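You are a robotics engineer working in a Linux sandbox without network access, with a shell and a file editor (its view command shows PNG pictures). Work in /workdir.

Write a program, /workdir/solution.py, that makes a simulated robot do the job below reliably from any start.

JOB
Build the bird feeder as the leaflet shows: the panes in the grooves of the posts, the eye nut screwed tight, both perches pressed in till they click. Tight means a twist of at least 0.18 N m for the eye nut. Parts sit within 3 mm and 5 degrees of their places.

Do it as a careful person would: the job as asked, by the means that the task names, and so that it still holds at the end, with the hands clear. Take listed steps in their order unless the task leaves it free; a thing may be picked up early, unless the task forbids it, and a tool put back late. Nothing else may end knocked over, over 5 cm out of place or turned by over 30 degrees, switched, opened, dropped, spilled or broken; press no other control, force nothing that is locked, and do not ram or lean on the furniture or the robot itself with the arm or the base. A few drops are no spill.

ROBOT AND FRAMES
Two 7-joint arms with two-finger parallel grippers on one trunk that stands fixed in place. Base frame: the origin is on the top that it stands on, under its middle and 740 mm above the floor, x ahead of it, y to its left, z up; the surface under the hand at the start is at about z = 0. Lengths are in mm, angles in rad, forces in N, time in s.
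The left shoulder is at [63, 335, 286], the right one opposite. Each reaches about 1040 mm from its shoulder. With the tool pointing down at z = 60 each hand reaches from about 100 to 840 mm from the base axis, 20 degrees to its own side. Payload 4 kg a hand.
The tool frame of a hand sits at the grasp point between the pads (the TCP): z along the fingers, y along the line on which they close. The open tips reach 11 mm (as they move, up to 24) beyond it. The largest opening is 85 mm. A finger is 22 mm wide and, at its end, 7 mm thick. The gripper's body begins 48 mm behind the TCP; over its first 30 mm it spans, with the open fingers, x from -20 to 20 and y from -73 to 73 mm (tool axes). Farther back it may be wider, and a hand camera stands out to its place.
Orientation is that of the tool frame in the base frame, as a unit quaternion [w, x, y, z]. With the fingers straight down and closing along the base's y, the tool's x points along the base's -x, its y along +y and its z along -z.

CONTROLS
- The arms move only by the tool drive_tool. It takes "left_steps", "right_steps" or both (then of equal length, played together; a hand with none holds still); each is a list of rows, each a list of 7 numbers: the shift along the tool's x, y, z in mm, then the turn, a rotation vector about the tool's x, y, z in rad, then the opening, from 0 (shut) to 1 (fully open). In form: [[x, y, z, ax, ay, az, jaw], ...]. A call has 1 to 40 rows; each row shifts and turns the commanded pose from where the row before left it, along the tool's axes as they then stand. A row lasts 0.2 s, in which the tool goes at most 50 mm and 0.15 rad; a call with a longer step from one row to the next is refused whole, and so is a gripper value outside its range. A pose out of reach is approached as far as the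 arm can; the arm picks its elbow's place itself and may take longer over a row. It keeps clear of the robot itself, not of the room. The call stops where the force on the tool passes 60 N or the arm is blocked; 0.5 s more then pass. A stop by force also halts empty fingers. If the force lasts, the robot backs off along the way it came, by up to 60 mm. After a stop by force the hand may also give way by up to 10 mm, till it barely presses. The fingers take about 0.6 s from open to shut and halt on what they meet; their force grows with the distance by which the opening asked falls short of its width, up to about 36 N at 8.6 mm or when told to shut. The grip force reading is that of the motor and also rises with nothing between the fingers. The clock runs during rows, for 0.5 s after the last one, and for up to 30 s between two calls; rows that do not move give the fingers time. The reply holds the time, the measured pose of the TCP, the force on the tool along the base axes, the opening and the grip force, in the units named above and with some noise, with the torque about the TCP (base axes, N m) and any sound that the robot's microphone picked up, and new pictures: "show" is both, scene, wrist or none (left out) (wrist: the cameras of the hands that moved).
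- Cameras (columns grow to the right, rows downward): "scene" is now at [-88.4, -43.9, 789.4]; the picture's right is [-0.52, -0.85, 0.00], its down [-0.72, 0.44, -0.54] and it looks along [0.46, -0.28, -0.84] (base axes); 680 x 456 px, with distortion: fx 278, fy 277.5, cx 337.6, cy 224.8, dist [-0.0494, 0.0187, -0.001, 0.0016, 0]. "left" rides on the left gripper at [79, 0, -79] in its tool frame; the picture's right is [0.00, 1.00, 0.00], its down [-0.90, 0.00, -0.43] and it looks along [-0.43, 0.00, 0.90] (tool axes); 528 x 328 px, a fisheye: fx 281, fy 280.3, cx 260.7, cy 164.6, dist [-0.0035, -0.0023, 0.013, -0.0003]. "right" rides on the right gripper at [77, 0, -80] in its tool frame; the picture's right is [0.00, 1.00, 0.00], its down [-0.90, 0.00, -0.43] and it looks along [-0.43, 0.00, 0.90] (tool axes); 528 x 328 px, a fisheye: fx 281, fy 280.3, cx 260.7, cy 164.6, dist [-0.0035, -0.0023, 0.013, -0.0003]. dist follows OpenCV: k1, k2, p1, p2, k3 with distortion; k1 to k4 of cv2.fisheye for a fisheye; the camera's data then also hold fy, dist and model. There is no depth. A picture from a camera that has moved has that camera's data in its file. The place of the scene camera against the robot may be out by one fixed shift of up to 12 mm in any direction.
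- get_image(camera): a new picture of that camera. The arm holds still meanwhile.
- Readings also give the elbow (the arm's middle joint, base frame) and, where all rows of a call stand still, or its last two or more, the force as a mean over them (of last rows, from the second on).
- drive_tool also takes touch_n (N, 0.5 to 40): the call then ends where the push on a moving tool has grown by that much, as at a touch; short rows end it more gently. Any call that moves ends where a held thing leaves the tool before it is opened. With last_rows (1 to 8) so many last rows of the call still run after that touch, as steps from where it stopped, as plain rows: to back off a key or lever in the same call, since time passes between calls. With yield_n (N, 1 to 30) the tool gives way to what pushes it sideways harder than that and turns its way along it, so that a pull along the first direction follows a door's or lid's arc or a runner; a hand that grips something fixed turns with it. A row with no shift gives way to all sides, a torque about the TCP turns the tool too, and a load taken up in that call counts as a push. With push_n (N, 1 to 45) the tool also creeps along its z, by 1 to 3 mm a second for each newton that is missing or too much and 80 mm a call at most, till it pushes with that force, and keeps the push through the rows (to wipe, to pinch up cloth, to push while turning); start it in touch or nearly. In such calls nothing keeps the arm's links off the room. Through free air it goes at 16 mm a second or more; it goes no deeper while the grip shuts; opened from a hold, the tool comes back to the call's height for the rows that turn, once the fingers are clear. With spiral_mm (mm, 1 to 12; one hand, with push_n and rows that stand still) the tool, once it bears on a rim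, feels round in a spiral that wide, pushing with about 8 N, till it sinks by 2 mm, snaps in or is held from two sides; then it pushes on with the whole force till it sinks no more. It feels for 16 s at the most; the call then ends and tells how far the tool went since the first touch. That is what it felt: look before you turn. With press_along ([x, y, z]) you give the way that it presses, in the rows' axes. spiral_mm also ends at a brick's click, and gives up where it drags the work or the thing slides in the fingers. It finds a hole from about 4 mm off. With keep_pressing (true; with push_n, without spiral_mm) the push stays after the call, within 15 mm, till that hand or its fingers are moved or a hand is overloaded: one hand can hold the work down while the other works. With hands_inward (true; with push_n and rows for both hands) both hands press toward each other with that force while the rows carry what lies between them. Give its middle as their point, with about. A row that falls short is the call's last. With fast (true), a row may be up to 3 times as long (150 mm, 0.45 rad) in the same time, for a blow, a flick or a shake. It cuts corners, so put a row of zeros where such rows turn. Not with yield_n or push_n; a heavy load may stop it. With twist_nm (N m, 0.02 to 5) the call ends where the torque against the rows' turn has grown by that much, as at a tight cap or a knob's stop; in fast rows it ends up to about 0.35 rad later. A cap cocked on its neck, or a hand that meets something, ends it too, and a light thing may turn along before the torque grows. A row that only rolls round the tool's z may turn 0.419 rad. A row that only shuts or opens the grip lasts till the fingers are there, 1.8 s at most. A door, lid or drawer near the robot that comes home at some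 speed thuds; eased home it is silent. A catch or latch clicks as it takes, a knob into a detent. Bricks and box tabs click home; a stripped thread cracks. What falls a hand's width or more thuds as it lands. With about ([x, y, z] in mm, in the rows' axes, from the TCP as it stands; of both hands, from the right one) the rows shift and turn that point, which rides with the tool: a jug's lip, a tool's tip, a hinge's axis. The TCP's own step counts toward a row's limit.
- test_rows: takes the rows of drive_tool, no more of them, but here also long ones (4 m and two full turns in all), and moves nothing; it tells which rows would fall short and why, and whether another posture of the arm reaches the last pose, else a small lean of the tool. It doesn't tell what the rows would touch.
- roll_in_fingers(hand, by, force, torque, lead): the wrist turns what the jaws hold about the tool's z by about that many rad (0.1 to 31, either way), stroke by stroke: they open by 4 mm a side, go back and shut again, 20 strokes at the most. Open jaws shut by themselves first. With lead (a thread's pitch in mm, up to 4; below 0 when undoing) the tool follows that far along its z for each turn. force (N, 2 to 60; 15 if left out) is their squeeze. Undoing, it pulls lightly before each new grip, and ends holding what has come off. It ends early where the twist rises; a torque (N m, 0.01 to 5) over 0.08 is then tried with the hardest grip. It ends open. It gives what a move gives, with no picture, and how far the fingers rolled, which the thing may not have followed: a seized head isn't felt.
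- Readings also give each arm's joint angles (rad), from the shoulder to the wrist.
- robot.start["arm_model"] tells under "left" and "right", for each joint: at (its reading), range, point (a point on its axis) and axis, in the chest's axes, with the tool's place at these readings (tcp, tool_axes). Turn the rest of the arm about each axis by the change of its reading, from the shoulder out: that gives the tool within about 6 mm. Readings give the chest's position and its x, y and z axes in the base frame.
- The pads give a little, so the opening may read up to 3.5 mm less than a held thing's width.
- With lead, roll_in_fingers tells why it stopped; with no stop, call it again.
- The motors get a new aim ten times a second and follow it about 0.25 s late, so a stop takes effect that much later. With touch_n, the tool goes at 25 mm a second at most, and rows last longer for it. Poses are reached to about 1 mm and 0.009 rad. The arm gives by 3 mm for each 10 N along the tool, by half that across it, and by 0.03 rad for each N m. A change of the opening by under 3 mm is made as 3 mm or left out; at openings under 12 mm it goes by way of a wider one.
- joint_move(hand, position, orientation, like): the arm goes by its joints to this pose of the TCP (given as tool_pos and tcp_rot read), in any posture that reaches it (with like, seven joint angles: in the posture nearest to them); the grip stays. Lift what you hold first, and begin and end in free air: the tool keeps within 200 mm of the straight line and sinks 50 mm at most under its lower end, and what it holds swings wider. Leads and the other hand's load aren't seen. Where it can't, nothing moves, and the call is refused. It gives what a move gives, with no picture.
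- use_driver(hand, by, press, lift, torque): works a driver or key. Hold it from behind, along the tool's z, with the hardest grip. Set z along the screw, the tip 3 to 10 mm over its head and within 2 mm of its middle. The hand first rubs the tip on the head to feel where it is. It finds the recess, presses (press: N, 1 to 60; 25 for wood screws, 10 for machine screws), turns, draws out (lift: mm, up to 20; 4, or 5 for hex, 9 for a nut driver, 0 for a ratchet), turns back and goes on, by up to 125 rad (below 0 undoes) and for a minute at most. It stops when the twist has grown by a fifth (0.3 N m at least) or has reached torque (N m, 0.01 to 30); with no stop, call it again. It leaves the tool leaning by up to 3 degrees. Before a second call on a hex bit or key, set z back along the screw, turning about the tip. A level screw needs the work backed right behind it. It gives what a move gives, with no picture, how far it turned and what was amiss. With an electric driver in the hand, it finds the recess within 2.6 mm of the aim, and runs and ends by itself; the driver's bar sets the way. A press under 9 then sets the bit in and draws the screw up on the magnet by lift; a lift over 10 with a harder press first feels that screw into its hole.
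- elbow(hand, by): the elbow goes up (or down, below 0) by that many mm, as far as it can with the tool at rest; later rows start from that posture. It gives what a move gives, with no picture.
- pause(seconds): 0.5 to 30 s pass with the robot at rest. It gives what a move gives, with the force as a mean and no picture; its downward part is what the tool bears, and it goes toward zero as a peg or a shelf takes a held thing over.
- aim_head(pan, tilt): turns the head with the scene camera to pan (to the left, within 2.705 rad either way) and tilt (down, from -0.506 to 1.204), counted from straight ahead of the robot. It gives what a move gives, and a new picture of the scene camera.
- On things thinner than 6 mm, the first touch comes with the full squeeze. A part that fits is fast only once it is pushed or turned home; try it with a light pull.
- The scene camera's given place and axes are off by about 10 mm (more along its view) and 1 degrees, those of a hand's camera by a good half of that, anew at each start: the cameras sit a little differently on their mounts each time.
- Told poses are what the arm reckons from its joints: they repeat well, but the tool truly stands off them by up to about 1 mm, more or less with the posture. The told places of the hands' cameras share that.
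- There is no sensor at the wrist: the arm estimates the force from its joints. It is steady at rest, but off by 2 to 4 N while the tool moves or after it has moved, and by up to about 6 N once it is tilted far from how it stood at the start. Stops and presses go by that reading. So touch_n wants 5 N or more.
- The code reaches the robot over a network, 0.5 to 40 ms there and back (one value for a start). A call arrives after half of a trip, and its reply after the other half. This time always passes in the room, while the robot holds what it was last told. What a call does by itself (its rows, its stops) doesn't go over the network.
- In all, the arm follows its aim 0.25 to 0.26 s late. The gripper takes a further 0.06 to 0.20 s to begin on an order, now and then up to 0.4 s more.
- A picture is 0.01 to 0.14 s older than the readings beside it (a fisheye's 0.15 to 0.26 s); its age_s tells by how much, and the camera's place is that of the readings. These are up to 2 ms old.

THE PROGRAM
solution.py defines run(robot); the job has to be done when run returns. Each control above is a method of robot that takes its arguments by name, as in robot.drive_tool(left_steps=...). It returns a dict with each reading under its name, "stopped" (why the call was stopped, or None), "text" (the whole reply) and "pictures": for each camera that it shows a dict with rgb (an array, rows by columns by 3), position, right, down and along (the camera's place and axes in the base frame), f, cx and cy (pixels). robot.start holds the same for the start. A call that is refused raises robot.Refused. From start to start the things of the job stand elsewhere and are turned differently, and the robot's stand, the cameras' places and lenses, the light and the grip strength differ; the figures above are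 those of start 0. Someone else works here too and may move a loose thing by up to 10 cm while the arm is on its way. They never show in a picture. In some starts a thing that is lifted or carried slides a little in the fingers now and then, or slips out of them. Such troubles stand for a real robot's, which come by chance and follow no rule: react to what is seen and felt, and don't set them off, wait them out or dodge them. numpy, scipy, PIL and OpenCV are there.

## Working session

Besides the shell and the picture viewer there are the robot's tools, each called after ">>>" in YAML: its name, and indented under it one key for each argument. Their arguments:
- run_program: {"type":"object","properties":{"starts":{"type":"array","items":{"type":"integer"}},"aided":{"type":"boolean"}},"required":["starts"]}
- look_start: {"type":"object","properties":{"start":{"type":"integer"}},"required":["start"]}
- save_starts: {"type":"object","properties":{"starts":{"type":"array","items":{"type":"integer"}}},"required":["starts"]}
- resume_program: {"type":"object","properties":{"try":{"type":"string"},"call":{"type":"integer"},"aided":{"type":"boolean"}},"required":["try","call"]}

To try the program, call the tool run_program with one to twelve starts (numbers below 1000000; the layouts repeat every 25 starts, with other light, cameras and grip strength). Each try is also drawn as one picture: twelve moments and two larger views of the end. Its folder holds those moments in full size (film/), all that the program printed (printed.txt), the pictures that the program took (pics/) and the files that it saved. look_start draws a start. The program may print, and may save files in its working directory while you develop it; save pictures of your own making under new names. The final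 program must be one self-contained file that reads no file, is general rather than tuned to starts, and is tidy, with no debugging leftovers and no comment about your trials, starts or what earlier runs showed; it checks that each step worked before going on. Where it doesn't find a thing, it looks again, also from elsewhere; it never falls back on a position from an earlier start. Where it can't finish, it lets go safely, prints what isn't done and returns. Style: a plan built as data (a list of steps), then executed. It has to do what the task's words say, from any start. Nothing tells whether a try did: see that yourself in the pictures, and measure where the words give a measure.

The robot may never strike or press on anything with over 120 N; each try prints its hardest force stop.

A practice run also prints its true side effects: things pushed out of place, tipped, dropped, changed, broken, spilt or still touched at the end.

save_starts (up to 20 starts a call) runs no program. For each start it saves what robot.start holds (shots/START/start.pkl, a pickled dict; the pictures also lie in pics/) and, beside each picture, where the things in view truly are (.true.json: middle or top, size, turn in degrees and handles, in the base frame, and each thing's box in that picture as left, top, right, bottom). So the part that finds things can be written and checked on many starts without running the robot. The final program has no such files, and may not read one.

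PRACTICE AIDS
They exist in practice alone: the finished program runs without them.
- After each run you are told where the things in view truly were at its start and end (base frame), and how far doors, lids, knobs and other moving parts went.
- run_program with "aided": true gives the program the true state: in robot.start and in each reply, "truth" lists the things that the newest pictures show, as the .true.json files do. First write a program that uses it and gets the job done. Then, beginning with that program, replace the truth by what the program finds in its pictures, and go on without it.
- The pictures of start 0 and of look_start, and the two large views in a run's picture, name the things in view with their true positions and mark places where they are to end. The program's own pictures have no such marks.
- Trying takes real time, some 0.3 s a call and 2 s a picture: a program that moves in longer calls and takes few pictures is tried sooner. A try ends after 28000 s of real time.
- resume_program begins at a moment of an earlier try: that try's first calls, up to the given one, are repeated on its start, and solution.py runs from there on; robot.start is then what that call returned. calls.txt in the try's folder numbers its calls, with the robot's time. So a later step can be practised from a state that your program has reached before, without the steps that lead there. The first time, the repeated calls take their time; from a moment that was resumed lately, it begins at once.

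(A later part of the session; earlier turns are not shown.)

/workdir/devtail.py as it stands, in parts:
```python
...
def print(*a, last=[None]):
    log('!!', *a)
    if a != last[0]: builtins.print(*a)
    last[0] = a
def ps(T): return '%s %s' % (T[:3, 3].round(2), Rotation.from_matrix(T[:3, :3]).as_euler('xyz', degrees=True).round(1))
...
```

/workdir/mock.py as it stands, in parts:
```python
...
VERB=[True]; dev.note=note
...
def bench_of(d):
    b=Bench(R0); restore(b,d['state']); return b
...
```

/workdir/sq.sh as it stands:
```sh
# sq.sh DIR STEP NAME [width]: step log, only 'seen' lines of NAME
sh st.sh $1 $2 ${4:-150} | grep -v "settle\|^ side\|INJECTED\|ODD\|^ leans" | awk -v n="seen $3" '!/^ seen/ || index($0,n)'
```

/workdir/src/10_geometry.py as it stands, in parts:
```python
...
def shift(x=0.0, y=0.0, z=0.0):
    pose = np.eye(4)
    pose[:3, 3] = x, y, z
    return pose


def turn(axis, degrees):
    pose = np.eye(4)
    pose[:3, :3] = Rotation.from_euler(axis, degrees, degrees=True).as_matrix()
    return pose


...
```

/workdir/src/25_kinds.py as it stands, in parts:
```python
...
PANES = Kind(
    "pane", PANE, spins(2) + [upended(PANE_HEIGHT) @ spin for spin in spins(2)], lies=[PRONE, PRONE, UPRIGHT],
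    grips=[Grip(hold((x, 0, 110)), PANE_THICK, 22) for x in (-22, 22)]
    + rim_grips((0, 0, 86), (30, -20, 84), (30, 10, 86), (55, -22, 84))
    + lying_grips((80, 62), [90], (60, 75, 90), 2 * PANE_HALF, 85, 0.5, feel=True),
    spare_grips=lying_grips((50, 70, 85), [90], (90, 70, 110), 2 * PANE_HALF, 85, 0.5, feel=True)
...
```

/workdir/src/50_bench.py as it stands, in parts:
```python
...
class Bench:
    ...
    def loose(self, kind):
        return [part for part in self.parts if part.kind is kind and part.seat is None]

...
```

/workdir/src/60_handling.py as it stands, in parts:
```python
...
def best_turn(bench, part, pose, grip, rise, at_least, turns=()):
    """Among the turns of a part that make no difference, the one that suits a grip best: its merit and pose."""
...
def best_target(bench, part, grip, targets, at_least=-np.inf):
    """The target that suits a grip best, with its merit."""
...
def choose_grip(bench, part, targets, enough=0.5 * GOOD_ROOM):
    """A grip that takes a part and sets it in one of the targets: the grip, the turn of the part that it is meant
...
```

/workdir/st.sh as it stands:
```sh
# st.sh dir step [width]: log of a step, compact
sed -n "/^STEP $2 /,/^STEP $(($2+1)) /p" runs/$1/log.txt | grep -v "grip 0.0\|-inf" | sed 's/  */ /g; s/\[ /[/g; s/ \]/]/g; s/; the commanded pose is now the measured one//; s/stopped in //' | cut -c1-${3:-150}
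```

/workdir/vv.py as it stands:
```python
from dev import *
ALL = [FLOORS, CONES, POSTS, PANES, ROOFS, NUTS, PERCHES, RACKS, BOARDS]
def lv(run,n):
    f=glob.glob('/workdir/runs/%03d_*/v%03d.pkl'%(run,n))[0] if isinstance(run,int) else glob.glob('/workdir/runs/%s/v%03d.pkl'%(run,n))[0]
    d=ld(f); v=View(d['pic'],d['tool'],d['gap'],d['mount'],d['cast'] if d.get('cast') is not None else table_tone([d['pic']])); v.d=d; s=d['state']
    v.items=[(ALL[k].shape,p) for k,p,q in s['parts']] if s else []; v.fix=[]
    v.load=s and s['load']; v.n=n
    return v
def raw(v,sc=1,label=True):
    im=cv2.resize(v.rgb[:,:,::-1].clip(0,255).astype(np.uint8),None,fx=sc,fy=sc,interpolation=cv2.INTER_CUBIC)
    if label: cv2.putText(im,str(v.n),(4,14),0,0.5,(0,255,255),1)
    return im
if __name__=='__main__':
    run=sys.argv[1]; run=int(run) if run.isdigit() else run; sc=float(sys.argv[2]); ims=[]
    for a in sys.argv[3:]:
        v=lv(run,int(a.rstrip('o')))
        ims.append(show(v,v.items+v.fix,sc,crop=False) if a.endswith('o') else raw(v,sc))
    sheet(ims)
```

```bash
cd /workdir; cat src/30_vision.py src/35_search.py
```

```text
# ---------------------------------------------------------------- pictures

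TABLE, ROOM = -1, -2        # what shows where no known thing does


def tones_of(rgb):
    return np.log((rgb[..., ::2] + 4.0) / (rgb[..., 1:2] + 4.0))


def likeness(tones, colours):
    """How likely these tones are on a thing of these colours."""
    return sum(np.exp(-0.5 * np.sum((tones - (red, blue)) ** 2, axis=-1) / scatter ** 2) / scatter ** 2
               for red, blue, scatter in colours)


def table_tone(pictures):
    """The tone of the wooden table in some pictures, which tells the camera's colour cast."""
    tones = np.vstack([tones_of(cv2.GaussianBlur(picture["rgb"], (0, 0), 1.5)[::3, ::3]).reshape(-1, 2)
                       for picture in pictures])
    tone = np.array([0.33, -0.52])
    for scatter in np.linspace(0.07, 0.03, 12):
        tone = np.average(tones, 0, likeness(tones, [(*tone, scatter)]) + 1e-12)
    return tone


class View:
    """A picture of a hand's fisheye camera. The mount holds the error of the camera's told place."""

    def __init__(self, picture, tool, gap, mount, cast):
        self.rgb = np.asarray(picture["rgb"], np.float32)
        self.smooth = cv2.GaussianBlur(self.rgb, (0, 0), 0.6)
        self.tones = tones_of(cv2.GaussianBlur(self.rgb, (0, 0), 0.9)) - cast
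        self.tones[np.all(self.smooth[..., :2] > (247, 232), axis=2)] = BURNT_OUT[:2]
        self.told = shift(*picture["position"])
        axes = np.array([picture[key] for key in ("right", "down", "along")]).T
        self.told[:3, :3] = Rotation.from_matrix(axes).as_matrix()
        self.focal = np.array([picture["f"], picture["fy"]])
        self.centre = np.array([picture["cx"], picture["cy"]])
        self.lens = np.array(picture["dist"])
        self.size = np.array(self.rgb.shape[1::-1])
        self.tool, self.gap, self.mount = tool, gap, mount

    @property
    def camera(self):
        return self.told @ twist(self.mount)

    def _spread(self, angle):
        k, a = self.lens, angle ** 2
        return 1 + a * (k[0] + a * (k[1] + a * (k[2] + a * k[3])))

    def project(self, points, camera=None):
        local = apply(inv(self.camera if camera is None else camera), points)
        off = np.hypot(local[..., 0], local[..., 1]) + 1e-9
        angle = np.arctan2(off, local[..., 2])
        return local[..., :2] * (angle * self._spread(angle) / off)[..., None] * self.focal + self.centre

    def rays(self, pixels):
        flat = (np.asarray(pixels, float) - self.centre) / self.focal
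        seen = np.linalg.norm(flat, axis=-1) + 1e-9
        angle = seen
        for _ in range(6):
            angle = seen / self._spread(angle)
        local = np.concatenate([flat * (np.sin(angle) / seen)[..., None], np.cos(angle)[..., None]], axis=-1)
        return local @ self.camera[:3, :3].T

    def inside(self, pixels, margin=4):
        return np.all((pixels > margin) & (pixels < self.size - 1 - margin), axis=-1)

    def hidden(self, points, others):
        eye = self.camera[:3, 3]
        out = np.zeros(len(points), bool)
        for shape, pose, grow in [(fingers(self.gap), self.tool, 1.0)] + [(*other, 0.5) for other in others]:
            back = inv(pose)
            out |= shape.hides(apply(back, eye), apply(back, points), grow)
        return out

    def compare(self, pixels, shape, others):
        """For some pixels: how far off the known things are, which of their faces shows, and how much
        rather (0 to 1) the colour is that of the shape than theirs. The room and the leaflet may have any colour."""
        rays, eye = self.rays(pixels), self.camera[:3, 3]
        columns, rows = pixels.round().astype(int).T
        tones = self.tones[rows, columns]
        past_table = eye[0] - eye[2] * rays[:, 0] / rays[:, 2].clip(None, -1e-3) > TABLE_EDGE
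        depth, face, its = np.full(len(rays), 1e4), np.where(past_table, ROOM, TABLE), likeness(tones, shape.colours)
        theirs = likeness(tones, [TABLE_WOOD]) + 1.7 * its * past_table
        for number, (other, pose) in enumerate([(fingers(self.gap), self.tool), *others]):
            far, faces = other.cast(apply(inv(pose), eye), rays @ pose[:3, :3])
            front = far < depth
            depth[front], face[front] = far[front], faces[front] + 10000 * number
            theirs[front] = likeness(tones[front], other.colours) + 2 * its[front] * (other in (FURNITURE, LEAFLET))
        return depth, face, its / (its + theirs + 3.0)

    def colouring(self, shape, pose, others):
        """How well the colours bear a shape out, at each point of its core that this picture shows."""
        points = apply(pose, some(shape.core, 150))
        pixels = self.project(points)
        points, pixels = points[self.inside(pixels)], pixels[self.inside(pixels)]
        depth, _, colour = self.compare(pixels, shape, others)
        return colour[np.linalg.norm(points - self.camera[:3, 3], axis=1) < depth]

    def outline(self, shape, pose, others=()):
        """The marks of a shape that this picture shows: their places on it, pixels, normals and labels."""
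        eye = apply(inv(pose), self.camera[:3, 3])
        points, tangents, radii, tapers, labels = np.split(shape.marks, [3, 6, 7, 8], axis=1)
        ahead = np.sum((eye - points) * tangents, axis=1, keepdims=True)
        sight = eye - points - ahead * tangents
        lean = (np.abs(radii) - tapers * ahead) / (np.linalg.norm(sight, axis=1, keepdims=True) + 1e-9)
        outward = np.sign(radii) * unit(np.cross(tangents, sight)) * np.sqrt((1 - lean ** 2).clip(0)) + unit(sight) * lean
        points, tangents = points + np.abs(radii) * outward, unit(tangents - tapers * outward)
        pixels = self.project(apply(pose, points))
        run = self.project(apply(pose, points + 0.1 * tangents)) - pixels
        scale = 0.1 * self.focal[0] / np.linalg.norm(points - eye, axis=1)
        keep = self.inside(pixels) & (np.linalg.norm(run, axis=1) > 0.12 * scale) & (np.abs(lean[:, 0]) < 1)
        keep[keep] = ~shape.hides(eye, points[keep], -0.12)
        keep[keep] = ~self.hidden(apply(pose, points[keep]), others)
        return points[keep], pixels[keep], unit(run[keep])[:, ::-1] * (1, -1), labels[keep, 0]

    def slopes(self, pixels, normals, reach):
        """How fast the colour changes along the normals, at half-pixel steps: the steps, slopes and their peaks."""
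        steps = np.arange(-reach - 1.0, reach + 1.01, 0.5)
        line = pixels[:, None] + steps[:, None] * normals[:, None]
        sideways = normals[:, None, ::-1] * (1, -1)
        colours = sum(cv2.remap(self.smooth, (line + side * sideways).astype(np.float32), None, cv2.INTER_CUBIC,
                                borderMode=cv2.BORDER_REPLICATE) for side in (-1, 0, 1)) / 3
        slope = np.linalg.norm(colours[:, 2:] - colours[:, :-2], axis=2)
        return steps[2:-2], slope, (slope[:, 1:-1] >= slope[:, :-2]) & (slope[:, 1:-1] > slope[:, 2:])

    def edges(self, pixels, normals, reach):
        """How far along its normal the likeliest edge lies from each pixel, and how clear it is (0 to 1)."""
        steps, slope, peaks = self.slopes(pixels, normals, reach)
        merit = np.sqrt(slope[:, 1:-1]) * peaks * np.exp(-0.5 * (steps / (0.7 * reach)) ** 2)
        rows, best = np.arange(len(pixels)), merit.argmax(1)
        a, b, c = (slope[rows, best + k] for k in range(3))
        offset = steps[best] + 0.25 * ((c - a) / np.maximum(2 * b - a - c, 1e-6)).clip(-1, 1)
        return offset, clearness(b) * (merit.max(1) > 0)


def clearness(slope):
    return ((slope - 3.0) / 12.0).clip(0, 1)


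FINGERS = {}


def fingers(gap):
    """The part of the hand that its own camera sees."""
    whole = hand(gap)
    if whole not in FINGERS:
        FINGERS[whole] = Shape()
        FINGERS[whole].solids, FINGERS[whole].balls = whole.solids[:9], whole.balls[:9]
    return FINGERS[whole]


def crowding(pixels, normals, labels):
    """For each mark, the distance across to the nearest other line that runs beside it."""
    room = np.full(len(pixels), 9.0)
    i, j = cKDTree(pixels).query_pairs(12.0, output_type="ndarray").T
    beside = (labels[i] != labels[j]) & (np.abs(np.sum(normals[i] * normals[j], axis=1)) > 0.95)
    i, j = i[beside], j[beside]
    across = np.abs(np.sum((pixels[i] - pixels[j]) * normals[i], axis=1))
    apart = (across > 0.15) | (np.linalg.norm(pixels[i] - pixels[j], axis=1) < 2)       # else one only prolongs the other
    np.minimum.at(room, np.r_[i[apart], j[apart]], np.r_[across[apart], across[apart]])
    return room


def weights_of(pixels, normals, labels, crowded=0.3):
    """Marks count for less on a long line, and where another line runs close beside them."""
    apart = ((crowding(pixels, normals, labels) - 1.0) / 2.5).clip(crowded, 1)
    return apart * (1 + np.bincount(labels.astype(int))[labels.astype(int)] / 6.0) ** -0.5


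def match(view, shape, pose, others, reach):
    """Pairs the marks of a shape with edges in a picture: points, edge pixels, normals, weights and hits."""
    points, pixels, normals, labels = view.outline(shape, pose, others)
    if not len(points):
        return points, pixels, normals, np.zeros(0), np.zeros(0)
    offset, clear = view.edges(pixels, normals, reach)
    return (points, pixels + offset[:, None] * normals, normals, clear * weights_of(pixels, normals, labels),
            (np.abs(offset) < 1.0) * (clear > 0.15))


SCATTER = np.random.default_rng(0).standard_normal((1500, 6)) * np.linspace(0, 1.3, 1500)[:, None] ** 0.3


def sweep(shape, pivot, rest, views, slack, others, reach=24):
    """The step about the pivot that lays the most marks on edges, found by trying many at once."""
    rates, profiles = [], []
    for view in views:
        points, pixels, normals, labels = view.outline(shape, pivot @ rest, others)
        if len(points):
            moved = [view.project(apply(pivot @ twist(step) @ rest, points)) for step in np.diag(slack / 50)]
            rates.append(50 * np.sum((np.array(moved) - pixels) * normals, axis=2))
            _, slope, peaks = view.slopes(pixels, normals, reach)
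            profiles.append(np.sqrt(slope[:, 1:-1].clip(4, 60) - 4) / 6 * peaks * weights_of(pixels, normals, labels)[:, None])
    if not rates:
        return np.zeros(6)
    rates, profiles = np.hstack(rates), np.vstack(profiles).astype(np.float32)
    rows = np.arange(len(profiles))
    best = np.zeros((1, 6))
    for spread, blur, keep in ((1.0, 3.0, 6), (0.3, 2.0, 3), (0.1, 1.4, 1)):
        soft = cv2.filter2D(profiles, -1, np.exp(-0.5 * (np.arange(-8, 9) / blur) ** 2)[None]).clip(None, profiles.max())
        soft -= soft.mean(1, keepdims=True)
        soft[:, [0, -1]] = 0
        trials = np.vstack([best, np.resize(best, SCATTER.shape) + spread * SCATTER])
        columns = (2 * (trials @ rates + reach)).round().clip(0, 4 * reach).astype(int)
        merit = soft[rows, columns].sum(1) - 0.15 * np.sum(trials ** 2, axis=1)
        best = trials[np.argsort(-merit)[:keep]]
    return best[0] * slack


def solve(residuals, start, slack, softness):
    """Robust least squares about zero; slack is how far each unknown may be expected from it."""
    x = start.copy()
    for _ in range(3):
        r = residuals(x)
        steps = np.diag(slack.clip(None, 1.0) * 1e-3)
        jacobian = np.array([(residuals(x + step)[0] - r[0]) / step.sum() for step in steps]).T
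        weight = r[1] ** 2 / (1 + (r[0] / softness) ** 2) / 0.4 ** 2
        normal = jacobian.T @ (jacobian * weight[:, None]) + np.diag(slack ** -2.0)
        x = x - np.linalg.solve(normal, jacobian.T @ (weight * r[0]) + x / slack ** 2)
    return x


def spread(slack):
    return np.r_[slack[:3], np.radians(slack[3:])] + 1e-4


def misses(pairs, pose, mount=None):
    """How far the marks of a shape at this pose lie from the edges that they were paired with, and their weights."""
    offs = [np.sum((view.project(apply(pose, points), None if mount is None else view.told @ twist(mount)) - edges)
                   * normals, axis=1) for view, points, edges, normals, _, _ in pairs]
    return np.concatenate(offs), np.concatenate([pair[4] for pair in pairs])


def share_found(pairs):
    found = np.concatenate([pair[5] for pair in pairs])
    return found.sum() / max(len(found), 12)


def fit(shape, pose, views, slack, others=(), pivot=None):
    """Refines a pose on the edges in some pictures; returns it and the share of its marks that were found.

    The slack (mm, then degrees) holds along the axes of the pivot, a pose that is the shape's own if left out.
    """
    pivot = pose if pivot is None else pivot
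    rest, slack = inv(pivot) @ pose, spread(slack)
    step = sweep(shape, pivot, rest, views, slack, others)
    for reach in (2.5, 1.5, 1.5):
        pairs = [(view, *match(view, shape, pivot @ twist(step) @ rest, others, reach)) for view in views]
        step = solve(lambda x: misses(pairs, pivot @ twist(x) @ rest), step, slack, 0.3 * reach)
    return pivot @ twist(step) @ rest, share_found(pairs)


def fit_mount(shape, pose, views, slack, others, seen):
    """As fit, but it also mends the mount that the views share, in place. Each view has seen the shape at some pose."""
    mount = views[0].mount
    seen = [fit(shape, where, [view], (2, 2, 3, 0.5, 0.5, 1), others)[0] for view, where in zip(views, seen)]
    step, slack = np.r_[np.zeros(6), mount], np.r_[spread(slack), 8, 8, 8, 0.012, 0.012, 0.012]
    for reach, softness in ((1.5, 8.0), (3.0, 1.0), (2.0, 0.6), (1.5, 0.45)):
        pairs = [(view, *match(view, shape, where, others, reach)) for view, where in zip(views, seen)]
        step = solve(lambda x: misses(pairs, pose @ twist(x), x[6:]), step, slack, softness)
        mount[:] = step[6:]
        seen = [pose @ twist(step)] * len(views)
    return seen[0], share_found(pairs)


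def colour_share(shape, pose, views, others):
    """About 1 where the colours show the shape, 0.5 where it is of a colour with what is behind it, 0 where not."""
    colours = np.concatenate([view.colouring(shape, pose, others) for view in views])
    return colours.sum() / max(len(colours), 5)


def support(shape, pose, views, others, crowded=0.3):
    """How much more of a shape's outline is seen than is missing."""
    total = 0.0
    for view in views:
        _, pixels, normals, labels = view.outline(shape, pose, others)
        if len(pixels):
            offset, clear = view.edges(pixels, normals, 1.5)
            total += np.sum((np.sqrt(clear) * np.exp(-offset ** 2) - 0.5) * weights_of(pixels, normals, labels, crowded))
    return total


# ---------------------------------------------------------------- searching for a thing

CHANCE = np.random.default_rng(1)
BEARINGS, UNSEEN = 8, 0.3
LEVELS = (0.0, BOARD_TOP, BOARD_TOP, DECK)
CLIMB = ((9, 5, 150), (7, 5, 100), (5, 3, 80), (4, 3, 60), (3, 3, 40), (2.5, 1, 36), (2, 1, 30), (1.2, 1, 30))


def on_table(points):
    return np.all((points > (315, -780, -1)) & (points < (TABLE_EDGE, 380, 260)), axis=-1)


class Chart:
    """Half-size maps of what a picture holds beside the known things: a shape's colour, and edges by bearing."""

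    def __init__(self, view, shape, others):
        self.view, self.shape = view, shape
        grid = np.stack(np.meshgrid(*(np.arange(0, size - 1, 2.0) for size in view.size)), axis=-1)
        maps = view.compare(grid.reshape(-1, 2), shape, others)
        self.depth, face, self.colour = (np.float32(each).reshape(grid.shape[:2]) for each in maps)
        known = (cv2.morphologyEx(face, cv2.MORPH_GRADIENT, np.ones((3, 3))) > 0) | (face == ROOM)
        dx, dy = (cv2.Sobel(view.smooth, -1, *order, scale=1 / 8) for order in ((1, 0), (0, 1)))
        slopes = [np.linalg.norm(dy * np.cos(a) - dx * np.sin(a), axis=2) for a in np.arange(BEARINGS) * np.pi / BEARINGS]
        edges = [clearness(slopes[k] - 1.5 * slopes[k - BEARINGS // 2]) for k in range(BEARINGS)]
        edges = [cv2.resize(edge, known.shape[::-1], interpolation=cv2.INTER_AREA) * ~known for edge in edges]
        self.edges = {width: np.array([np.maximum(cv2.GaussianBlur(cv2.dilate(edge, np.ones((width, width))), (0, 0), 0.4 * width),
                                                  UNSEEN * known) for edge in edges]) for width in (5, 3, 1)}

    def cells(self, points):
        """The pixels of some points, their rows and columns in the maps, and whether the picture shows them."""
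        pixels = self.view.project(points)
        columns, rows = np.moveaxis((pixels / 2).round().clip(0, self.view.size // 2 - 1).astype(int), -1, 0)
        far = np.linalg.norm(points - self.view.camera[:3, 3], axis=-1)
        return pixels, rows, columns, self.view.inside(pixels) & (far < self.depth[rows, columns] + 4)

    def colour_at(self, points):
        _, rows, columns, shown = self.cells(points)
        return np.where(shown, self.colour[rows, columns], UNSEEN)

    def colour_merit(self, turns, places):
        return self.colour_at(some(self.shape.core, 10) @ turns.transpose(0, 2, 1) + places[:, None]).mean(1)

    def edge_merit(self, turns, places, width):
        marks = some(self.shape.marks, 24 if width > 1 else 60)
        points, tangents = (marks[:, k:k + 3] @ turns.transpose(0, 2, 1) for k in (0, 3))
        points += places[:, None]
        points += marks[:, 6:7] * unit(np.cross(tangents, self.view.camera[:3, 3] - points))
        pixels, rows, columns, shown = self.cells(points)
        run = self.view.project(points + tangents) - pixels
        bearings = (np.arctan2(run[..., 1], run[..., 0]) * BEARINGS / np.pi).round().astype(int) % BEARINGS
        return np.where(shown, self.edges[width][bearings, rows, columns], 0.6 * UNSEEN).mean(1)


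def scattered(kind, seeds, count, tumbled):
    """Random poses that each cover one of the seeds: at rest on a level, or also slanting and higher up."""
    shape = kind.shape
    slant = CHANCE.normal(size=(count, 3)) * (1, 1, 0) * CHANCE.choice((0, 0.15, 0.5, 1.3), (count, 1)) * tumbled
    turns = Rotation.from_euler("z", CHANCE.uniform(0, 2 * np.pi, (count, 1))) * Rotation.from_rotvec(slant)
    turns = turns.as_matrix() @ CHANCE.choice(kind.lies if tumbled else [np.eye(4)], count)[:, :3, :3]
    places = CHANCE.choice(seeds, count) - np.einsum("nij,nj->ni", turns, CHANCE.choice(shape.core, count))
    resting = -(turns[:, 2] @ shape.skin[ConvexHull(shape.skin).vertices].T).min(1)
    resting += CHANCE.choice(LEVELS, count) * bool(kind.grips)
    places[:, 2] = np.where(CHANCE.random(count) < 0.25 * tumbled, np.maximum(places[:, 2], resting), resting)
    return turns, places


def climb(charts, kind, turns, places, tumbled):
    """Shakes each pose about, less and less, and keeps what suits the pictures better."""
    middle, size = (kind.shape.low + kind.shape.high) / 2, np.linalg.norm(kind.shape.high - kind.shape.low)
    freedom = np.array([1, 1, bool(kind.grips), tumbled, tumbled, 1]) / np.repeat([1, 0.4 * size], 3)
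    for stride, width, keep in CLIMB:
        steps = CHANCE.normal(size=(len(turns), 30, 6)) * freedom * stride * np.linspace(0, 1.5, 30)[:, None]
        middles = (places + turns @ middle)[:, None] + steps[..., :3]
        turns = Rotation.from_rotvec(steps[..., 3:].reshape(-1, 3)).as_matrix() @ turns.repeat(30, axis=0)
        places = middles.reshape(-1, 3) - turns @ middle
        merits = sum(chart.edge_merit(turns, places, width) + 0.6 * chart.colour_merit(turns, places) for chart in charts)
        best = merits.reshape(-1, 30).argmax(1) + 30 * np.arange(len(steps))
        best = best[np.argsort(-merits[best])[:keep]]
        turns, places = turns[best], places[best]
    return [np.vstack([np.c_[axes, place], (0, 0, 0, 1)]) for axes, place in zip(turns, places)]


def guesses(kind, views, others, middle, radius, tumbled):
    """Rough poses near a place where the pictures may show a thing of this kind, the likeliest first."""
    charts = [Chart(view, kind.shape, others) for view in views]
    seeds = CHANCE.uniform(-1, 1, (250000, 3)) * (radius, radius, 0) + (*middle[:2], 0)
    seeds[:, 2] = CHANCE.exponential(45 if tumbled else 20, len(seeds))
    seeds = seeds[on_table(seeds)]
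    colours = np.prod([chart.colour_at(seeds) for chart in charts], axis=0) ** (1 / len(charts))
    odds = (colours - UNSEEN - 0.03).clip(1e-4) ** 2
    turns, places = scattered(kind, CHANCE.choice(seeds, 3000, p=odds / odds.sum()), 220000 if tumbled else 45000, tumbled)
    merits = sum(chart.colour_merit(turns, places) for chart in charts)
    best = np.argsort(-merits)[:len(merits) // 3]
    turns, places, merits = turns[best], places[best], merits[best]
    merits = 0.6 * merits + sum(chart.edge_merit(turns, places, 5) for chart in charts)
    best = np.argsort(-merits)[:240]
    poses = []
    for pose in climb(charts, kind, turns[best], places[best], tumbled):
        if len(poses) < 5 and all(apart(kind, pose, other) > 5 for other in poses):
            poses.append(pose)
            yield pose


def apart(kind, a, b):
    """How far two poses of a thing are from each other, at its farthest point."""
    points = some(kind.shape.skin, 30)
    return min(np.linalg.norm(apply(a @ spin, points) - apply(b, points), axis=1).max() for spin in kind.turns)


FAINT, SURE, QUITE_SURE = 0.4, 0.55, 0.7


def sureness(shape, pose, share, views, others):
    """How well both edges and colours bear a fitted pose out (0 to 1). Glass has faint edges but a telling colour."""
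    colour = colour_share(shape, pose, views, others)
    return min(share * min(colour / 0.36, 1.0) + 0.35 * max(colour - 0.45, 0) * (shape is PANE), 1.0)


def rests(kind, pose, others):
    """Whether a pose is on the table, on a board with its rests, or against something. Slender things need a prop to lean."""
    heights = apply(pose, kind.shape.skin)[:, 2]
    lies = (heights.mean() if kind.slender and pose[2, 2] < 0.998 else heights.min()) < 20
    propped = lies or any(kind.shape.gap(other, inv(pose) @ where, 4.0) < 4 for other, where in others)
    return propped and heights.min() > -6 or not kind.grips


def clashes(shape, pose, others):
    return any(other.distance(apply(inv(where) @ pose, shape.core), 0.0) < -2.5 for other, where in others)


def recognise(kind, poses, views, slack, others, guessed=False, margin=0.0):
    """Fits a thing near each of some poses, and then as its twins; returns the best pose and how sure it is.

    The slack is across and up (mm), then in tilt (degrees). A pose may not be the double of another thing of its
    kind or reach into one, nor a guessed one into any thing. A twin has to suit the pictures better by the margin.
    """
    shape = kind.shape
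    solid = [other for other in others if guessed or other[0] is shape]
    middle, size = (shape.low + shape.high) / 2, np.linalg.norm((shape.high - shape.low)[:2])

    def refined(pose, across, up, tilt):
        spin = np.clip(np.degrees(2 * across / size), 3, 20) if pose[2, 2] > 0.9 else 3
        pivot = shift(*apply(pose, middle))
        pose, share = fit(shape, pose, views, (across, across, up, tilt, tilt, spin), others, pivot)
        doubled = any(other is shape and apart(kind, pose, where) < 15 for other, where in others)
        possible = on_table(apply(pose, middle)) and rests(kind, pose, others) and not (doubled or clashes(shape, pose, solid))
        return pose, sureness(shape, pose, share, views, others) * possible

    def merit(pose):
        return support(shape, pose, views, others, 0.0) + margin * (apart(kind, pose, best) < 8) - 100 * (pose[2, 2] < -0.7)

    best, sure = max((refined(pose, *slack) for pose in poses), key=lambda each: each[1], default=(None, 0.0))
    if not kind.twins or sure < 0.6 * SURE:
        return best, sure
    twins = [UPRIGHT, *kind.twins]
    found = [refined(best @ twin, min(slack[0], 1.5), *slack[1:]) for twin in twins if (best @ twin)[2, 2] > -0.7]
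    pose, sure = max([(best, sure)] + found, key=lambda each: merit(each[0]))
    return max((pose @ twin for twin in twins), key=merit), sure
```

```bash
cd /workdir; cat t20.py t33.py; sh sq.sh 055_start176 10 pane 170 | head -70; sed -n "/^STEP 13 /,/^STEP 14 /p" runs/055_start176/log.txt | head -40 | cut -c1-150
```

```text
from mock import *
VERB[0]=False
b=bench_of(lv(sys.argv[1],int(sys.argv[2])).d); kind=globals()[sys.argv[3]]; b.load=None
for p in b.loose(kind):
    if apart(kind,p.pose,p.home)<5: p.pose=p.home
    p.lost=False
os.environ['ORDER']='B'
for _ in range(4):
    if b.loose(kind): t=time.time(); print(simulate(b,kind),round(time.time()-t))
from mock import *
VERB[0]=True
b=bench_of(lv('048_start171',95).d); b.load=None
p=b.loose(PANES)[0]; p.lost=False; print(ps(p.pose), b.floor.lost, b.rack.lost, [q.lost for q in b.parts])
b.floor.lost=False
for L in (shift(345,-235),shift(358,-300)):
    b.leaflet.pose=L
    for g in (seats,homes,lay_bys,turnabouts): T=g(b,p); print(g.__name__,len(T)); choose_grip(b,p,T)
STEP 10 slide pane 1 into its grooves after call 235 t 501.7 cpu 57
 grip 3.0 right 3.29 0 [529.83 -474.68 117.69] [-180. -0. -89.9] [558.5 -248.41 141.06] [179.9 -0. 93.1] 0
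 gripped 2.8 [-0.36 0.07 0.12]
INJECT pane 5 29 [522.68 -409.25 77.5] [-0. 0.3 129.6]
 leaflet [350.85 -260. 0.] [0. 0. -0.5] 1.0
 seen pane v[68, 69, 70] 1.00 moved [-0.04 0.16 -0.24] [0.2 0.3 -0.4] -> [429.73 -453.3 6.63] [-2.9 -0.2 -90.3]
 seen pane v[68, 69, 70] 0.22 moved [-36.12 24.09 -69.87] [-3.9 2.1 -37.2] -> [527.43 -452.7 7.82] [-4.5 0.9 92.4]
 seen pane v[68, 69, 70] 1.00 moved [171.12 44.12 -73.47] [-62.5 -70.2 71.] -> [379.96 -305.77 3.02] [85.8 3.3 42.6]
 seen pane v[71, 72, 73] 1.00 moved [-0.15 -0.67 0.2] [-0.5 0.1 0.] -> [380.2 -305.75 3.69] [-86.3 -3.2 -137.5]
 grip 3.0 right 3.29 0 [430.01 -475.26 117.88] [-180. -0. -89.9] [558.5 -248.41 141.06] [179.9 -0. 93.1] 0
 gripped 2.8 [0.23 0.23 0.52]
 [270 t572] heard: thud
INJECT pane 19 24 [525.11 -306.71 137.61] [0.1 0. -118.4]
 leaflet [351.2 -260. 0.] [0. 0. -0.5] 1.0
 seen pane v[75, 76, 77] 1.00 moved [-0. 0.49 -0.08] [0.2 0.1 0.3] -> [380.15 -305.74 3.19] [-86.1 -2.9 -137.6]
 seen pane v[75, 76, 77] 0.61 moved [173.4 -12.63 -129.09] [-3.9 -1. 28.3] -> [431.72 -453.29 8.45] [3.9 0. 89.9]
 seen pane v[78, 79, 80] 0.54 moved [90.17 -49.5 27.4] [-5.1 -81. 3.3] -> [384.06 -543.37 39.17] [47.3 77.1 135.7]
 seen pane v[75, 76, 77] 1.00 moved [-239.22 161.67 59.58] [51.4 78.2 -18.5] -> [597.35 -214.26 56.89] [90.7 71.4 -44.9]
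 seen pane v[81, 82, 83] 1.00 moved [-0.87 0.24 -0.07] [0. 0. -0.2] -> [597.36 -214.17 57.79] [90.8 71.6 -44.8]
 grip 3.0 right 4.83 43 [527.48 -260.33 105.54] [161.6 -0.2 44.5] [537.77 -740. 91.2] [-180. 0. 1.3] 0
 seen pane v[84] 1.00 moved [-0.02 -0.39 -0.03] [-0.1 -0.2 -0.5] -> [597.12 -213.88 57.69] [90.2 72.1 -45.3]
 gripped 2.8 [0.22 -0.22 0.49]
 lifted 0.74 0.77 0.49
 held pane v[87] 1.00 moved [-0.16 -0.17 0.1] [0. 0. -0.3] -> [619.8 -738.45 65.88] [-83.7 89.8 97.9] 6.7 5.6 0.0
 [304 t651] touch [538.4, -741.0, 91.6] f [0.0, -0.3, 0.7] m [0.01, 0.09, 0.3] row 7 (right hand)
 entered True 1.01 [0. -0.3 0.7] [0. 0.] [-1.14 0.57 -0.35]
 seen pane v[88, 89, 90] 0.65 moved [0. 0.42 0.83] [0.5 -0.8 0.2] -> [530.15 -576.83 8.81] [3.3 -0.5 91.2]
 seen pane: none
 seen pane v[88, 89, 90] 1.00 moved [39.51 -44.33 0.17] [-0.3 -0.4 90.] -> [618.54 -693.76 0.99] [89.5 0. -88.7]
 seen pane v[91, 92, 93] 1.00 moved [-0.15 0.92 -0.1] [0.5 0. -0.2] -> [618.64 -693.62 1.9] [90.1 0.3 -88.7]
 grip 3.0 right 3.29 0 [529.86 -598.83 118.5] [180. 0. -90.] [557.96 -248.44 139.88] [180. 0. 93.1] 0
 gripped 2.8 [0.25 -0.21 0.17]
 held pane v[95, 96] 0.96 moved [0.3 0.16 0.55] [-0. 0. -0.2] -> [559.38 -270.72 157.17] [-0.1 -0.1 -86.9] 22.2 21.6 0.0
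 held pane v[97, 98] 0.94 moved [0.57 0. -0.42] [0. -0.2 -0.] -> [557.14 -268.56 157.55] [-0.1 -0.3 -83.4] 23.6 22.7 0.0
 entered False 94.83 [0.7 1.2 -0.1] [0. 0.] [-0.09 0.67 -8.14]
 [339 t729] touch [558.9, -248.2, 140.0] f [-0.6, 0.4, 0.8] m [-0.12, -0.03, 0.14] row 9 (right hand)
 lowered -0.07 [-0.6 0.4 0.8]
 seen pane v[99, 100] 0.97 moved [0.01 0.28 0.98] [0.1 -0. 0.1] -> [559.64 -270.48 31.] [0.1 -0.1 -86.8]
 inspected 0.97 [0.01 0.28 0.98 0.07 -0.03 0.12]
STEP 11 slide pane 2 into its grooves after call 344 t 735.0 cpu 85
STEP 13 slide pane 4 into its grooves after call 380 t 806.3 cpu 91
   drag [  1.13 -19.97  -0.04] [ 568.87 -694.41   28.8 ] [-180.  -25. -120.]
   elbow 9.35 5.41 [ 593.4 -440.   169.1] [173.7   6.2  14.6] [ 592.79 -439.54  169.17] [173.5   6.4  14.4]
   elbow 29.01 4.77 [ 580.1 -573.7  106. ] [164.2  -7.8 -55.5] [ 579.6 -574.4  105.3] [164.3  -7.9 -55.6]
      [388 t876] touch [569.3, -694.0, 29.3] f [-1.2, -0.2, 1.5] m [0.11, -0.15, 0.21] row 15 (right hand)
   bears 7.0 [0.63 0.21 0.3 ] [-3.   1.2  7.1]
   dragged [  4.03 -18.49   0.  ] [-0.4  3.3  6.5]
!! slide pane 4 into its grooves: no grip fits the pane
   seen pane v[111, 112, 113] 0.69 moved [-3.68 -0.61 -1.31] [-0.5 -0.4  0.1] -> [ 619.87 -689.9     1.31] [ 89.6   0.2 -89.1]
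   seen pane v[114, 115, 116] 1.00 moved [23.4   0.38 -0.25] [0.1 0.5 0.3] -> [ 620.48 -713.3     1.6 ] [ 89.7  -0.1 -88.6]
   drag [  1.13 -19.97  -0.04] [ 570.5  -714.1    28.77] [-180.  -25.  -90.]
      [408 t950] touch [571.1, -714.7, 29.1] f [0.2, 0.2, -0.9] m [-0.14, 0.16, 0.16] row 16 (right hand)
   bears 6.8 [ 1.   -1.    0.03] [-2.8  2.4  7.7]
   dragged [  3.7  -19.5    0.03] [-0.3  5.2  5.9]
!! slide pane 4 into its grooves: no grip fits the pane
   seen pane v[117, 118, 119] 0.59 moved [-0.23 -0.52 -1.02] [-0.3  0.2  0.1] -> [ 621.49 -713.05    1.08] [ 89.5  -0.2 -88.4]
   settle False [-0.9  -0.61 -1.19]
   seen pane v[120, 121, 122] 1.00 moved [19.94  0.47  0.05] [ 0.5 -0.1 -0.3] -> [ 622.   -732.98    1.63] [ 90.    0.1 -88.5]
   drag [  1.13 -19.97  -0.04] [ 572.01 -733.86   28.56] [-180.  -25.  -90.]
      [429 t1026] touch [572.8, -733.9, 29.3] f [0.0, 0.6, -1.0] m [-0.07, 0.07, 0.15] row 16 (right hand)
   bears 5.9 [ 1.69 -0.84  0.14] [-2.2  1.9  6.5]
   dragged [  4.19 -20.04   0.04] [-1.1  3.1  7.2]
!! slide pane 4 into its grooves: no grip fits the pane
   seen pane v[123, 124, 125] 0.62 moved [ 0.02 -0.36 -1.44] [-0.3 -0.2  0.1] -> [ 623.44 -732.96    1.27] [ 89.7  -0.  -88.7]
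   elbow 10.12 6.18 [ 572.2 -732.5   92.4] [179.7  -3.5 -38.1] [ 572.07 -732.84   92.96] [179.9  -3.5 -38.2]
   elbow 17.07 5.8 [ 573.6 -733.8   93.3] [ 180.    -1.4 -106. ] [ 573.9 -733.6   93.4] [ 180.    -1.6 -105.7]
   seen pane v[126, 127, 128] 1.00 moved [19.8   0.59 -0.06] [0.4 0.1 0.3] -> [ 623.95 -752.76    1.86] [ 90.   -0.3 -88.6]
   drag [  1.13 -19.97  -0.04] [ 573.97 -753.54   28.76] [-180.  -25.  -90.]
      [452 t1104] touch [573.5, -752.3, 28.9] f [0.0, 1.5, 0.3] m [-0.14, 0.08, 0.15] row 16 (right hand)
   bears 6.2 [0.43 0.84 0.14] [-2.3  3.2  6.2]
   dragged [  2.53 -18.16   0.14] [0.  3.5 5.1]
!! slide pane 4 into its grooves: no grip fits the pane
   seen pane v[129, 130, 131] 0.61 moved [-0.79 -0.31 -1.12] [-0.2  0.2  0.1] -> [ 625.06 -751.94    1.55] [ 89.9  -0.3 -88.4]
   seen pane v[132, 133, 134] 1.00 moved [20.08  0.33  0.04] [ 0.2 -0.1  0.1] -> [ 625.56 -772.02    2.  ] [ 90.1  -0.4 -88.5]
   drag [  1.13 -19.97  -0.04] [ 575.58 -772.92   28.85] [-180.  -25.  -90.]
      [473 t1179] touch [576.2, -773.1, 29.2] f [-1.2, 0.5, -0.5] m [-0.14, 0.1, 0.19] row 16 (right hand)
   bears 5.5 [ 1.52 -0.58 -0.15] [-4.   1.9  6.5]
   dragged [  3.82 -19.08  -0.15] [-0.6  4.   5.8]
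!! slide pane 4 into its grooves: no grip fits the pane
   seen pane v[135, 136, 137] 0.59 moved [ 0.83 -0.7  -1.22] [-0.2  0.4 -0.1] -> [ 626.81 -772.82    1.32] [ 89.9  -0.3 -88.1]
```

```bash
cd /workdir; cat mock.py; cat devtail.py | head -90
```

```text
from tr import *
DEV=dict(calls=0,n=0,step=0)
exec(open('/workdir/devstate.py').read())
import dev
def note(what,*a):
    if VERB[0]: print('  ',what,*[ps(x) if getattr(x,'shape',0)==(4,4) else x if not isinstance(x,(Part,list)) else '' for x in a])
VERB=[True]; dev.note=note
class R0:
    start=ld('/workdir/shots/0/start.pkl')
def bench_of(d):
    b=Bench(R0); restore(b,d['state']); return b
def truth_bench(s):
    V,T=load(s); b=Bench(R0); K=dict(floor=FLOORS,cone=CONES,post=POSTS,pane=PANES,roof=ROOFS,nut=NUTS,perch=PERCHES,rack=RACKS,tray=BOARDS)
    for k,P in T:
        p=[p for p in b.parts if p.kind is K[k] and p.lost][0]; p.pose=p.home=P; p.lost=False
    b.left.pose=b.left.aim=b.left.parked; b.arm.pose=b.arm.aim=V[13].tool
    return b
def go(b,T):
    o=b.other(b.arm); o.pose=o.aim=o.parked
    r=b.route(b.arm,T,14.0); m=''
    if r is None: r=b.route(b.arm,T,6.0); m='m6' if r else 'NOROUTE'
    b.arm.pose=b.arm.aim=T; return m
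def simulate(b,kind):
    parts=sorted(b.loose(kind),key=lambda p:(p.pose is not p.home,np.linalg.norm(p.middle-b.floor.middle)))
    G=(seats,homes,lay_bys,turnabouts); L=list(itertools.product(G,parts,kind.hands))
    if os.environ.get('ORDER')=='B': L.sort(key=lambda x:x[1].pose is x[1].home)
    for goals,part,side in L:
        b.arm=getattr(b,side); c=choose_grip(b,part,goals(b,part))
        if c: break
    else: return None,'NOGRIP'
    g,P,tg=c; was=part.pose is part.home; part.pose=P; b.arm.opening=b.arm.gap=g.opening; o=[go(b,backed_off(P@g.pose))]
    b.load,b.grip,b.in_hand,b.target=part,g,inv(g.pose),tg; b.arm.gap=g.width; b.arm.pose=b.arm.aim=raised(P@g.pose,30)
    o.append(go(b,raised(mouth_of(b),HOVER)@g.pose).replace('NOROUTE','NOCARRY')); b.load=None; part.pose=tg.pose
    if tg.base is b.floor: part.seat=tg.place
    if tg.base is None:
        up=part.pose[2,:3]; flat=max(((kind.lies[0]@spin)[2,:3] for spin in spins(4)),key=lambda w:w@up)
        if angle_between(up,flat)>kind.topples+1: flat=max(((lie@spin)[2,:3] for lie in kind.lies for spin in spins(24 if kind is CONES else 4)),key=lambda w:w@up)
        R=part.pose@twist(np.r_[0,0,0,unit(np.cross(flat,up))*np.radians(angle_between(flat,up))]); part.pose=raised(R,-apply(R,kind.shape.skin)[:,2].min())
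    b.arm.gap=g.opening; b.arm.pose=b.arm.aim=backed_off(raised(tg.pose,tg.short)@g.pose,35)
    return was,'%s:%s%d%s'%(goals.__name__[:4],side[0],([*kind.grips,*kind.spare_grips,g]).index(g),''.join(o))
if __name__=='__main__':
    VERB[0]=len(sys.argv)==2
    for s in ([int(a) for a in sys.argv[1:]] or S12):
        b=truth_bench(s); t=time.time()
        print(s,*[simulate(b,kind)[1].replace('seat:','') for kind in [CONES]+[POSTS]*4+[PANES]*4+[ROOFS,NUTS,PERCHES,PERCHES]],'%.0fs'%(time.time()-t),flush=True)


# ---- DEV
import pickle, time as _time, builtins, traceback
DEV = dict(n=0, calls=0, truth=None, t=0, step=0)
np.set_printoptions(precision=2, suppress=True, linewidth=200)
_LOG = open('log.txt', 'w')
def log(*a): builtins.print(*a, file=_LOG, flush=True)
def print(*a, last=[None]):
    log('!!', *a)
    if a != last[0]: builtins.print(*a)
    last[0] = a
def ps(T): return '%s %s' % (T[:3, 3].round(2), Rotation.from_matrix(T[:3, :3]).as_euler('xyz', degrees=True).round(1))
def note(what, *a):
    if what == "grip" and (a[0] == 0 or len(a) < 4): return
    if what in ("seen", "held"):
        part, pose, share, views = a[:4]
        if pose is None: return log('   %s %s: none' % (what, part.kind.name))
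        d = untwist(inv(part.pose) @ nearest_turn(part.kind, pose, part.pose))
        return log('   %s %s v%s %.2f moved %s %s -> %s' % (what, part.kind.name, [v.n for v in views], share, d[:3], np.degrees(d[3:]).round(1), ps(pose)), *np.round(a[4:], 1))
    log('  ', what, *[ps(x) if getattr(x, 'shape', 0) == (4, 4) else np.array(x).round(1).tolist() if isinstance(x, list) else round(x, 2) if isinstance(x, float) else x for x in a])
class Spy:
    def __init__(s, r): s._r = r; s.start = r.start; s.Refused = r.Refused
    def __getattr__(s, k):
        f = getattr(s._r, k)
        def g(**kw):
            o = f(**kw); DEV['calls'] += 1; DEV['t'] = o.get('t', DEV.get('t'))
            if o.get('truth'): DEV['truth'] = o['truth']
            x = [l for l in o['text'].split('\n') if any(w in l.lower() for w in ('sound', 'heard', 'click', 'thud', 'stop', 'short')) and 'so far' not in l]
            sd = 'left' if 'left_steps' in kw else 'right'
            x = ['touch %s f %s m %s' % (o[sd + '_tool_pos'], o[sd + '_wrist_force'], o[sd + '_moment']) + l[:l.find(':')].replace('stopped in', '') + ' gave' * ('gave' in l) if 'changed by as much as was asked' in l else l for l in x]
            if DEV.get('verbose'): log('      <%d>' % DEV['calls'], k, {a: b for a, b in kw.items() if 'steps' not in a}, len(kw.get(sd + '_steps', [])), o[sd + '_tool_pos'], o[sd + '_wrist_force'], o[sd + '_moment'], o[sd + '_joint angles'], o['stopped'])
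            J = o.get(sd + '_joint angles')
            if J and (J[1] < 0.0 or J[5] < -0.6 or max(abs(J[0]), abs(J[2]), abs(J[4])) > 1.9): x.append('ODD %s %s %s' % (sd, np.round(J, 1).tolist(), o[sd + '_tool_pos']))
            if x: log('      [%d t%.0f]' % (DEV['calls'], DEV['t']), ' | '.join(x))
            return o
        return g
_picture = Arm.picture
def _pic(self):
    v = _picture(self); v.n = DEV['n']; DEV['n'] += 1
    pickle.dump(dict(pic=self.reply['pictures'][self.side], tool=v.tool, gap=v.gap, mount=self.mount.copy(), cast=self.cast, truth=self.reply.get('truth'), call=DEV['calls'], side=self.side, state=state(DEV['bench'])), open('v%03d.pkl' % v.n, 'wb'))
    return v
Arm.picture = _pic
DEVSTATE
def run(robot):
    robot = Spy(robot); bench = DEV['bench'] = Bench(robot)
    first = 0
    if STATE is not None:
        s = pickle.loads(STATE); restore(bench, s); first = s['step']; DEV.update(calls=s['calls'], n=s['n'])
    try:
        for i, step in list(enumerate(PLAN))[first:LAST]:
            DEV['step'] = i
            log('STEP', i, step[0], 'after call', DEV['calls'], 't', DEV.get('t'), 'cpu %.0f' % _time.process_time())
            pickle.dump(dict(state=state(bench)), open('s%02d.pkl' % i, 'wb'))
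            if not carry_out(bench, *step):
                print('GAVE UP at', i, step[0]); bench.arm.picture()
                if not (DEV.get('goon') and i in (5, 13, 15) and not bench.load): break
        else:
            DEV['step'] = i + 1; pickle.dump(dict(state=state(bench)), open('s%02d.pkl' % (i + 1), 'wb')); print('END after call', DEV['calls'], 'cpu %.0f' % _time.process_time())
        if LAST is None:
            carry_out(bench, "set down what the hand holds", empty_hand); carry_out(bench, "take the hands away", withdraw)
    except Exception:
        log(traceback.format_exc()); builtins.print('CRASH', traceback.format_exc()[-600:])
```

```bash
cd /workdir; cat > t40.py <<'E'
from mock import *
VERB[0]=True
b=bench_of(lv('055_start176',116).d); b.load=None
p=b.loose(PANES)[0]; p.lost=False; print(ps(p.pose), b.floor.lost, b.rack.lost, [(q.kind.name,ps(q.pose)) for q in b.parts if q.lost], [ps(q.pose) for q in b.loose(PANES)])
p.pose=shift(620.48,-713.3,1.6)@turn('z',-88.6)@turn('x',89.7)
for g in (seats,homes,lay_bys,turnabouts):
    VERB[0]=False; T=g(b,p); VERB[0]=True; print(g.__name__,len(T)); choose_grip(b,p,T)
for i,grip in enumerate([*PANES.grips,*PANES.spare_grips]):
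    m=best_turn(b,p,p.pose,grip,30,-np.inf)[0]
    if m>-np.inf: print(i,round(m,2),[round(best_target(b,p,grip,g(b,p))[0],2) for g in (seats,homes)])
E
OMP_NUM_THREADS=1 python t40.py; cat tr.py | head -30
```

```text
[ 619.87 -689.9     1.31] rpy [ 89.59   0.2  -89.11] False False [] ['[ 619.87 -689.9     1.31] rpy [ 89.59   0.2  -89.11]']
seats 1
   grip 3.0 right -inf
homes 4
   grip 3.0 right -inf
lay_bys 0
   grip 3.0 right -inf
turnabouts 0
   grip 3.0 right -inf
12 2.25 [-inf, -inf]
13 2.23 [-inf, -inf]
14 1.51 [-inf, -inf]
15 1.33 [-inf, -inf]
16 2.79 [-inf, -inf]
17 2.7 [-inf, -inf]
18 1.19 [-inf, -inf]
19 1.62 [-inf, -inf]
20 2.95 [-inf, -inf]
21 2.39 [-inf, -inf]
22 2.01 [-inf, -inf]
23 1.37 [-inf, -inf]
24 1.23 [-inf, -inf]
25 2.01 [-inf, -inf]
26 2.64 [-inf, -inf]
27 3.09 [-inf, -inf]
28 1.35 [-inf, -inf]
29 1.57 [-inf, -inf]
31 2.48 [-inf, -inf]
32 2.59 [-inf, -inf]
33 2.67 [-inf, -inf]
34 2.48 [-inf, -inf]
35 2.38 [-inf, -inf]
36 2.3 [-inf, -inf]
37 1.35 [-inf, -inf]
38 1.13 [-inf, -inf]
39 0.97 [-inf, -inf]
from vv import *
KINDS = {"bird feeder floor": 'floor', "seed cone": 'cone', "grooved post": 'post', "feeder pane": 'pane', "feeder roof": 'roof', "eye nut": 'nut', "round perch": 'perch', "cream parts board":'board'}
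SH=dict(floor=FLOOR,cone=CONE,post=POST,pane=PANE,roof=ROOF,nut=NUT,perch=PERCH,rack=RACK,tray=BOARD)
def tposes(views):
    T={}
    for v in views:
        for t in v.d['truth'] or []:
            if t['name'] in KINDS: T[(t['name'],tuple(np.round(np.array(t['centre'])/8)))]=t
    out=[]
    for t in T.values():
        k=KINDS[t['name']]; x,y,z=t['centre']
        if k=='board': k='rack' if y<-200 else 'tray'
        if k in('floor','rack','tray'): P=shift(x,y,0)@turn('z',t['yaw']-90)
        elif k=='perch': P=shift(x,y,z)@turn('z',t['yaw'])
        elif k=='pane': P=shift(x,y,z)@turn('z',t['yaw'])@turn('x',t['tilt'])@shift(z=-50)
        else: P=shift(x,y,t['foot_top_z'][0]-(0.5 if k=='post' else 0))@turn('z',t['yaw'])
        if not any(k==a and np.linalg.norm(P[:3,3]-b[:3,3])<5 for a,b in out): out.append((k,P))
    return out
S12=[3,4,5,6,7,8,10,13,17,20,22,24]
def load(s,cal=True):
    V=[lv('012_start%d'%s,n) for n in range(16)]
    m=np.zeros(6); ml=np.zeros(6)
    if cal: m[:]=ld('/workdir/mounts12.pkl')[s]
    c=table_tone([v.d['pic'] for v in V[:3]])
    for v in V[:14]: v.tones=tones_of(cv2.GaussianBlur(v.rgb,(0,0),0.9))-c
    for v in V: v.mount=m if v.d['side']=='right' else ml
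    return V,tposes(V)
```

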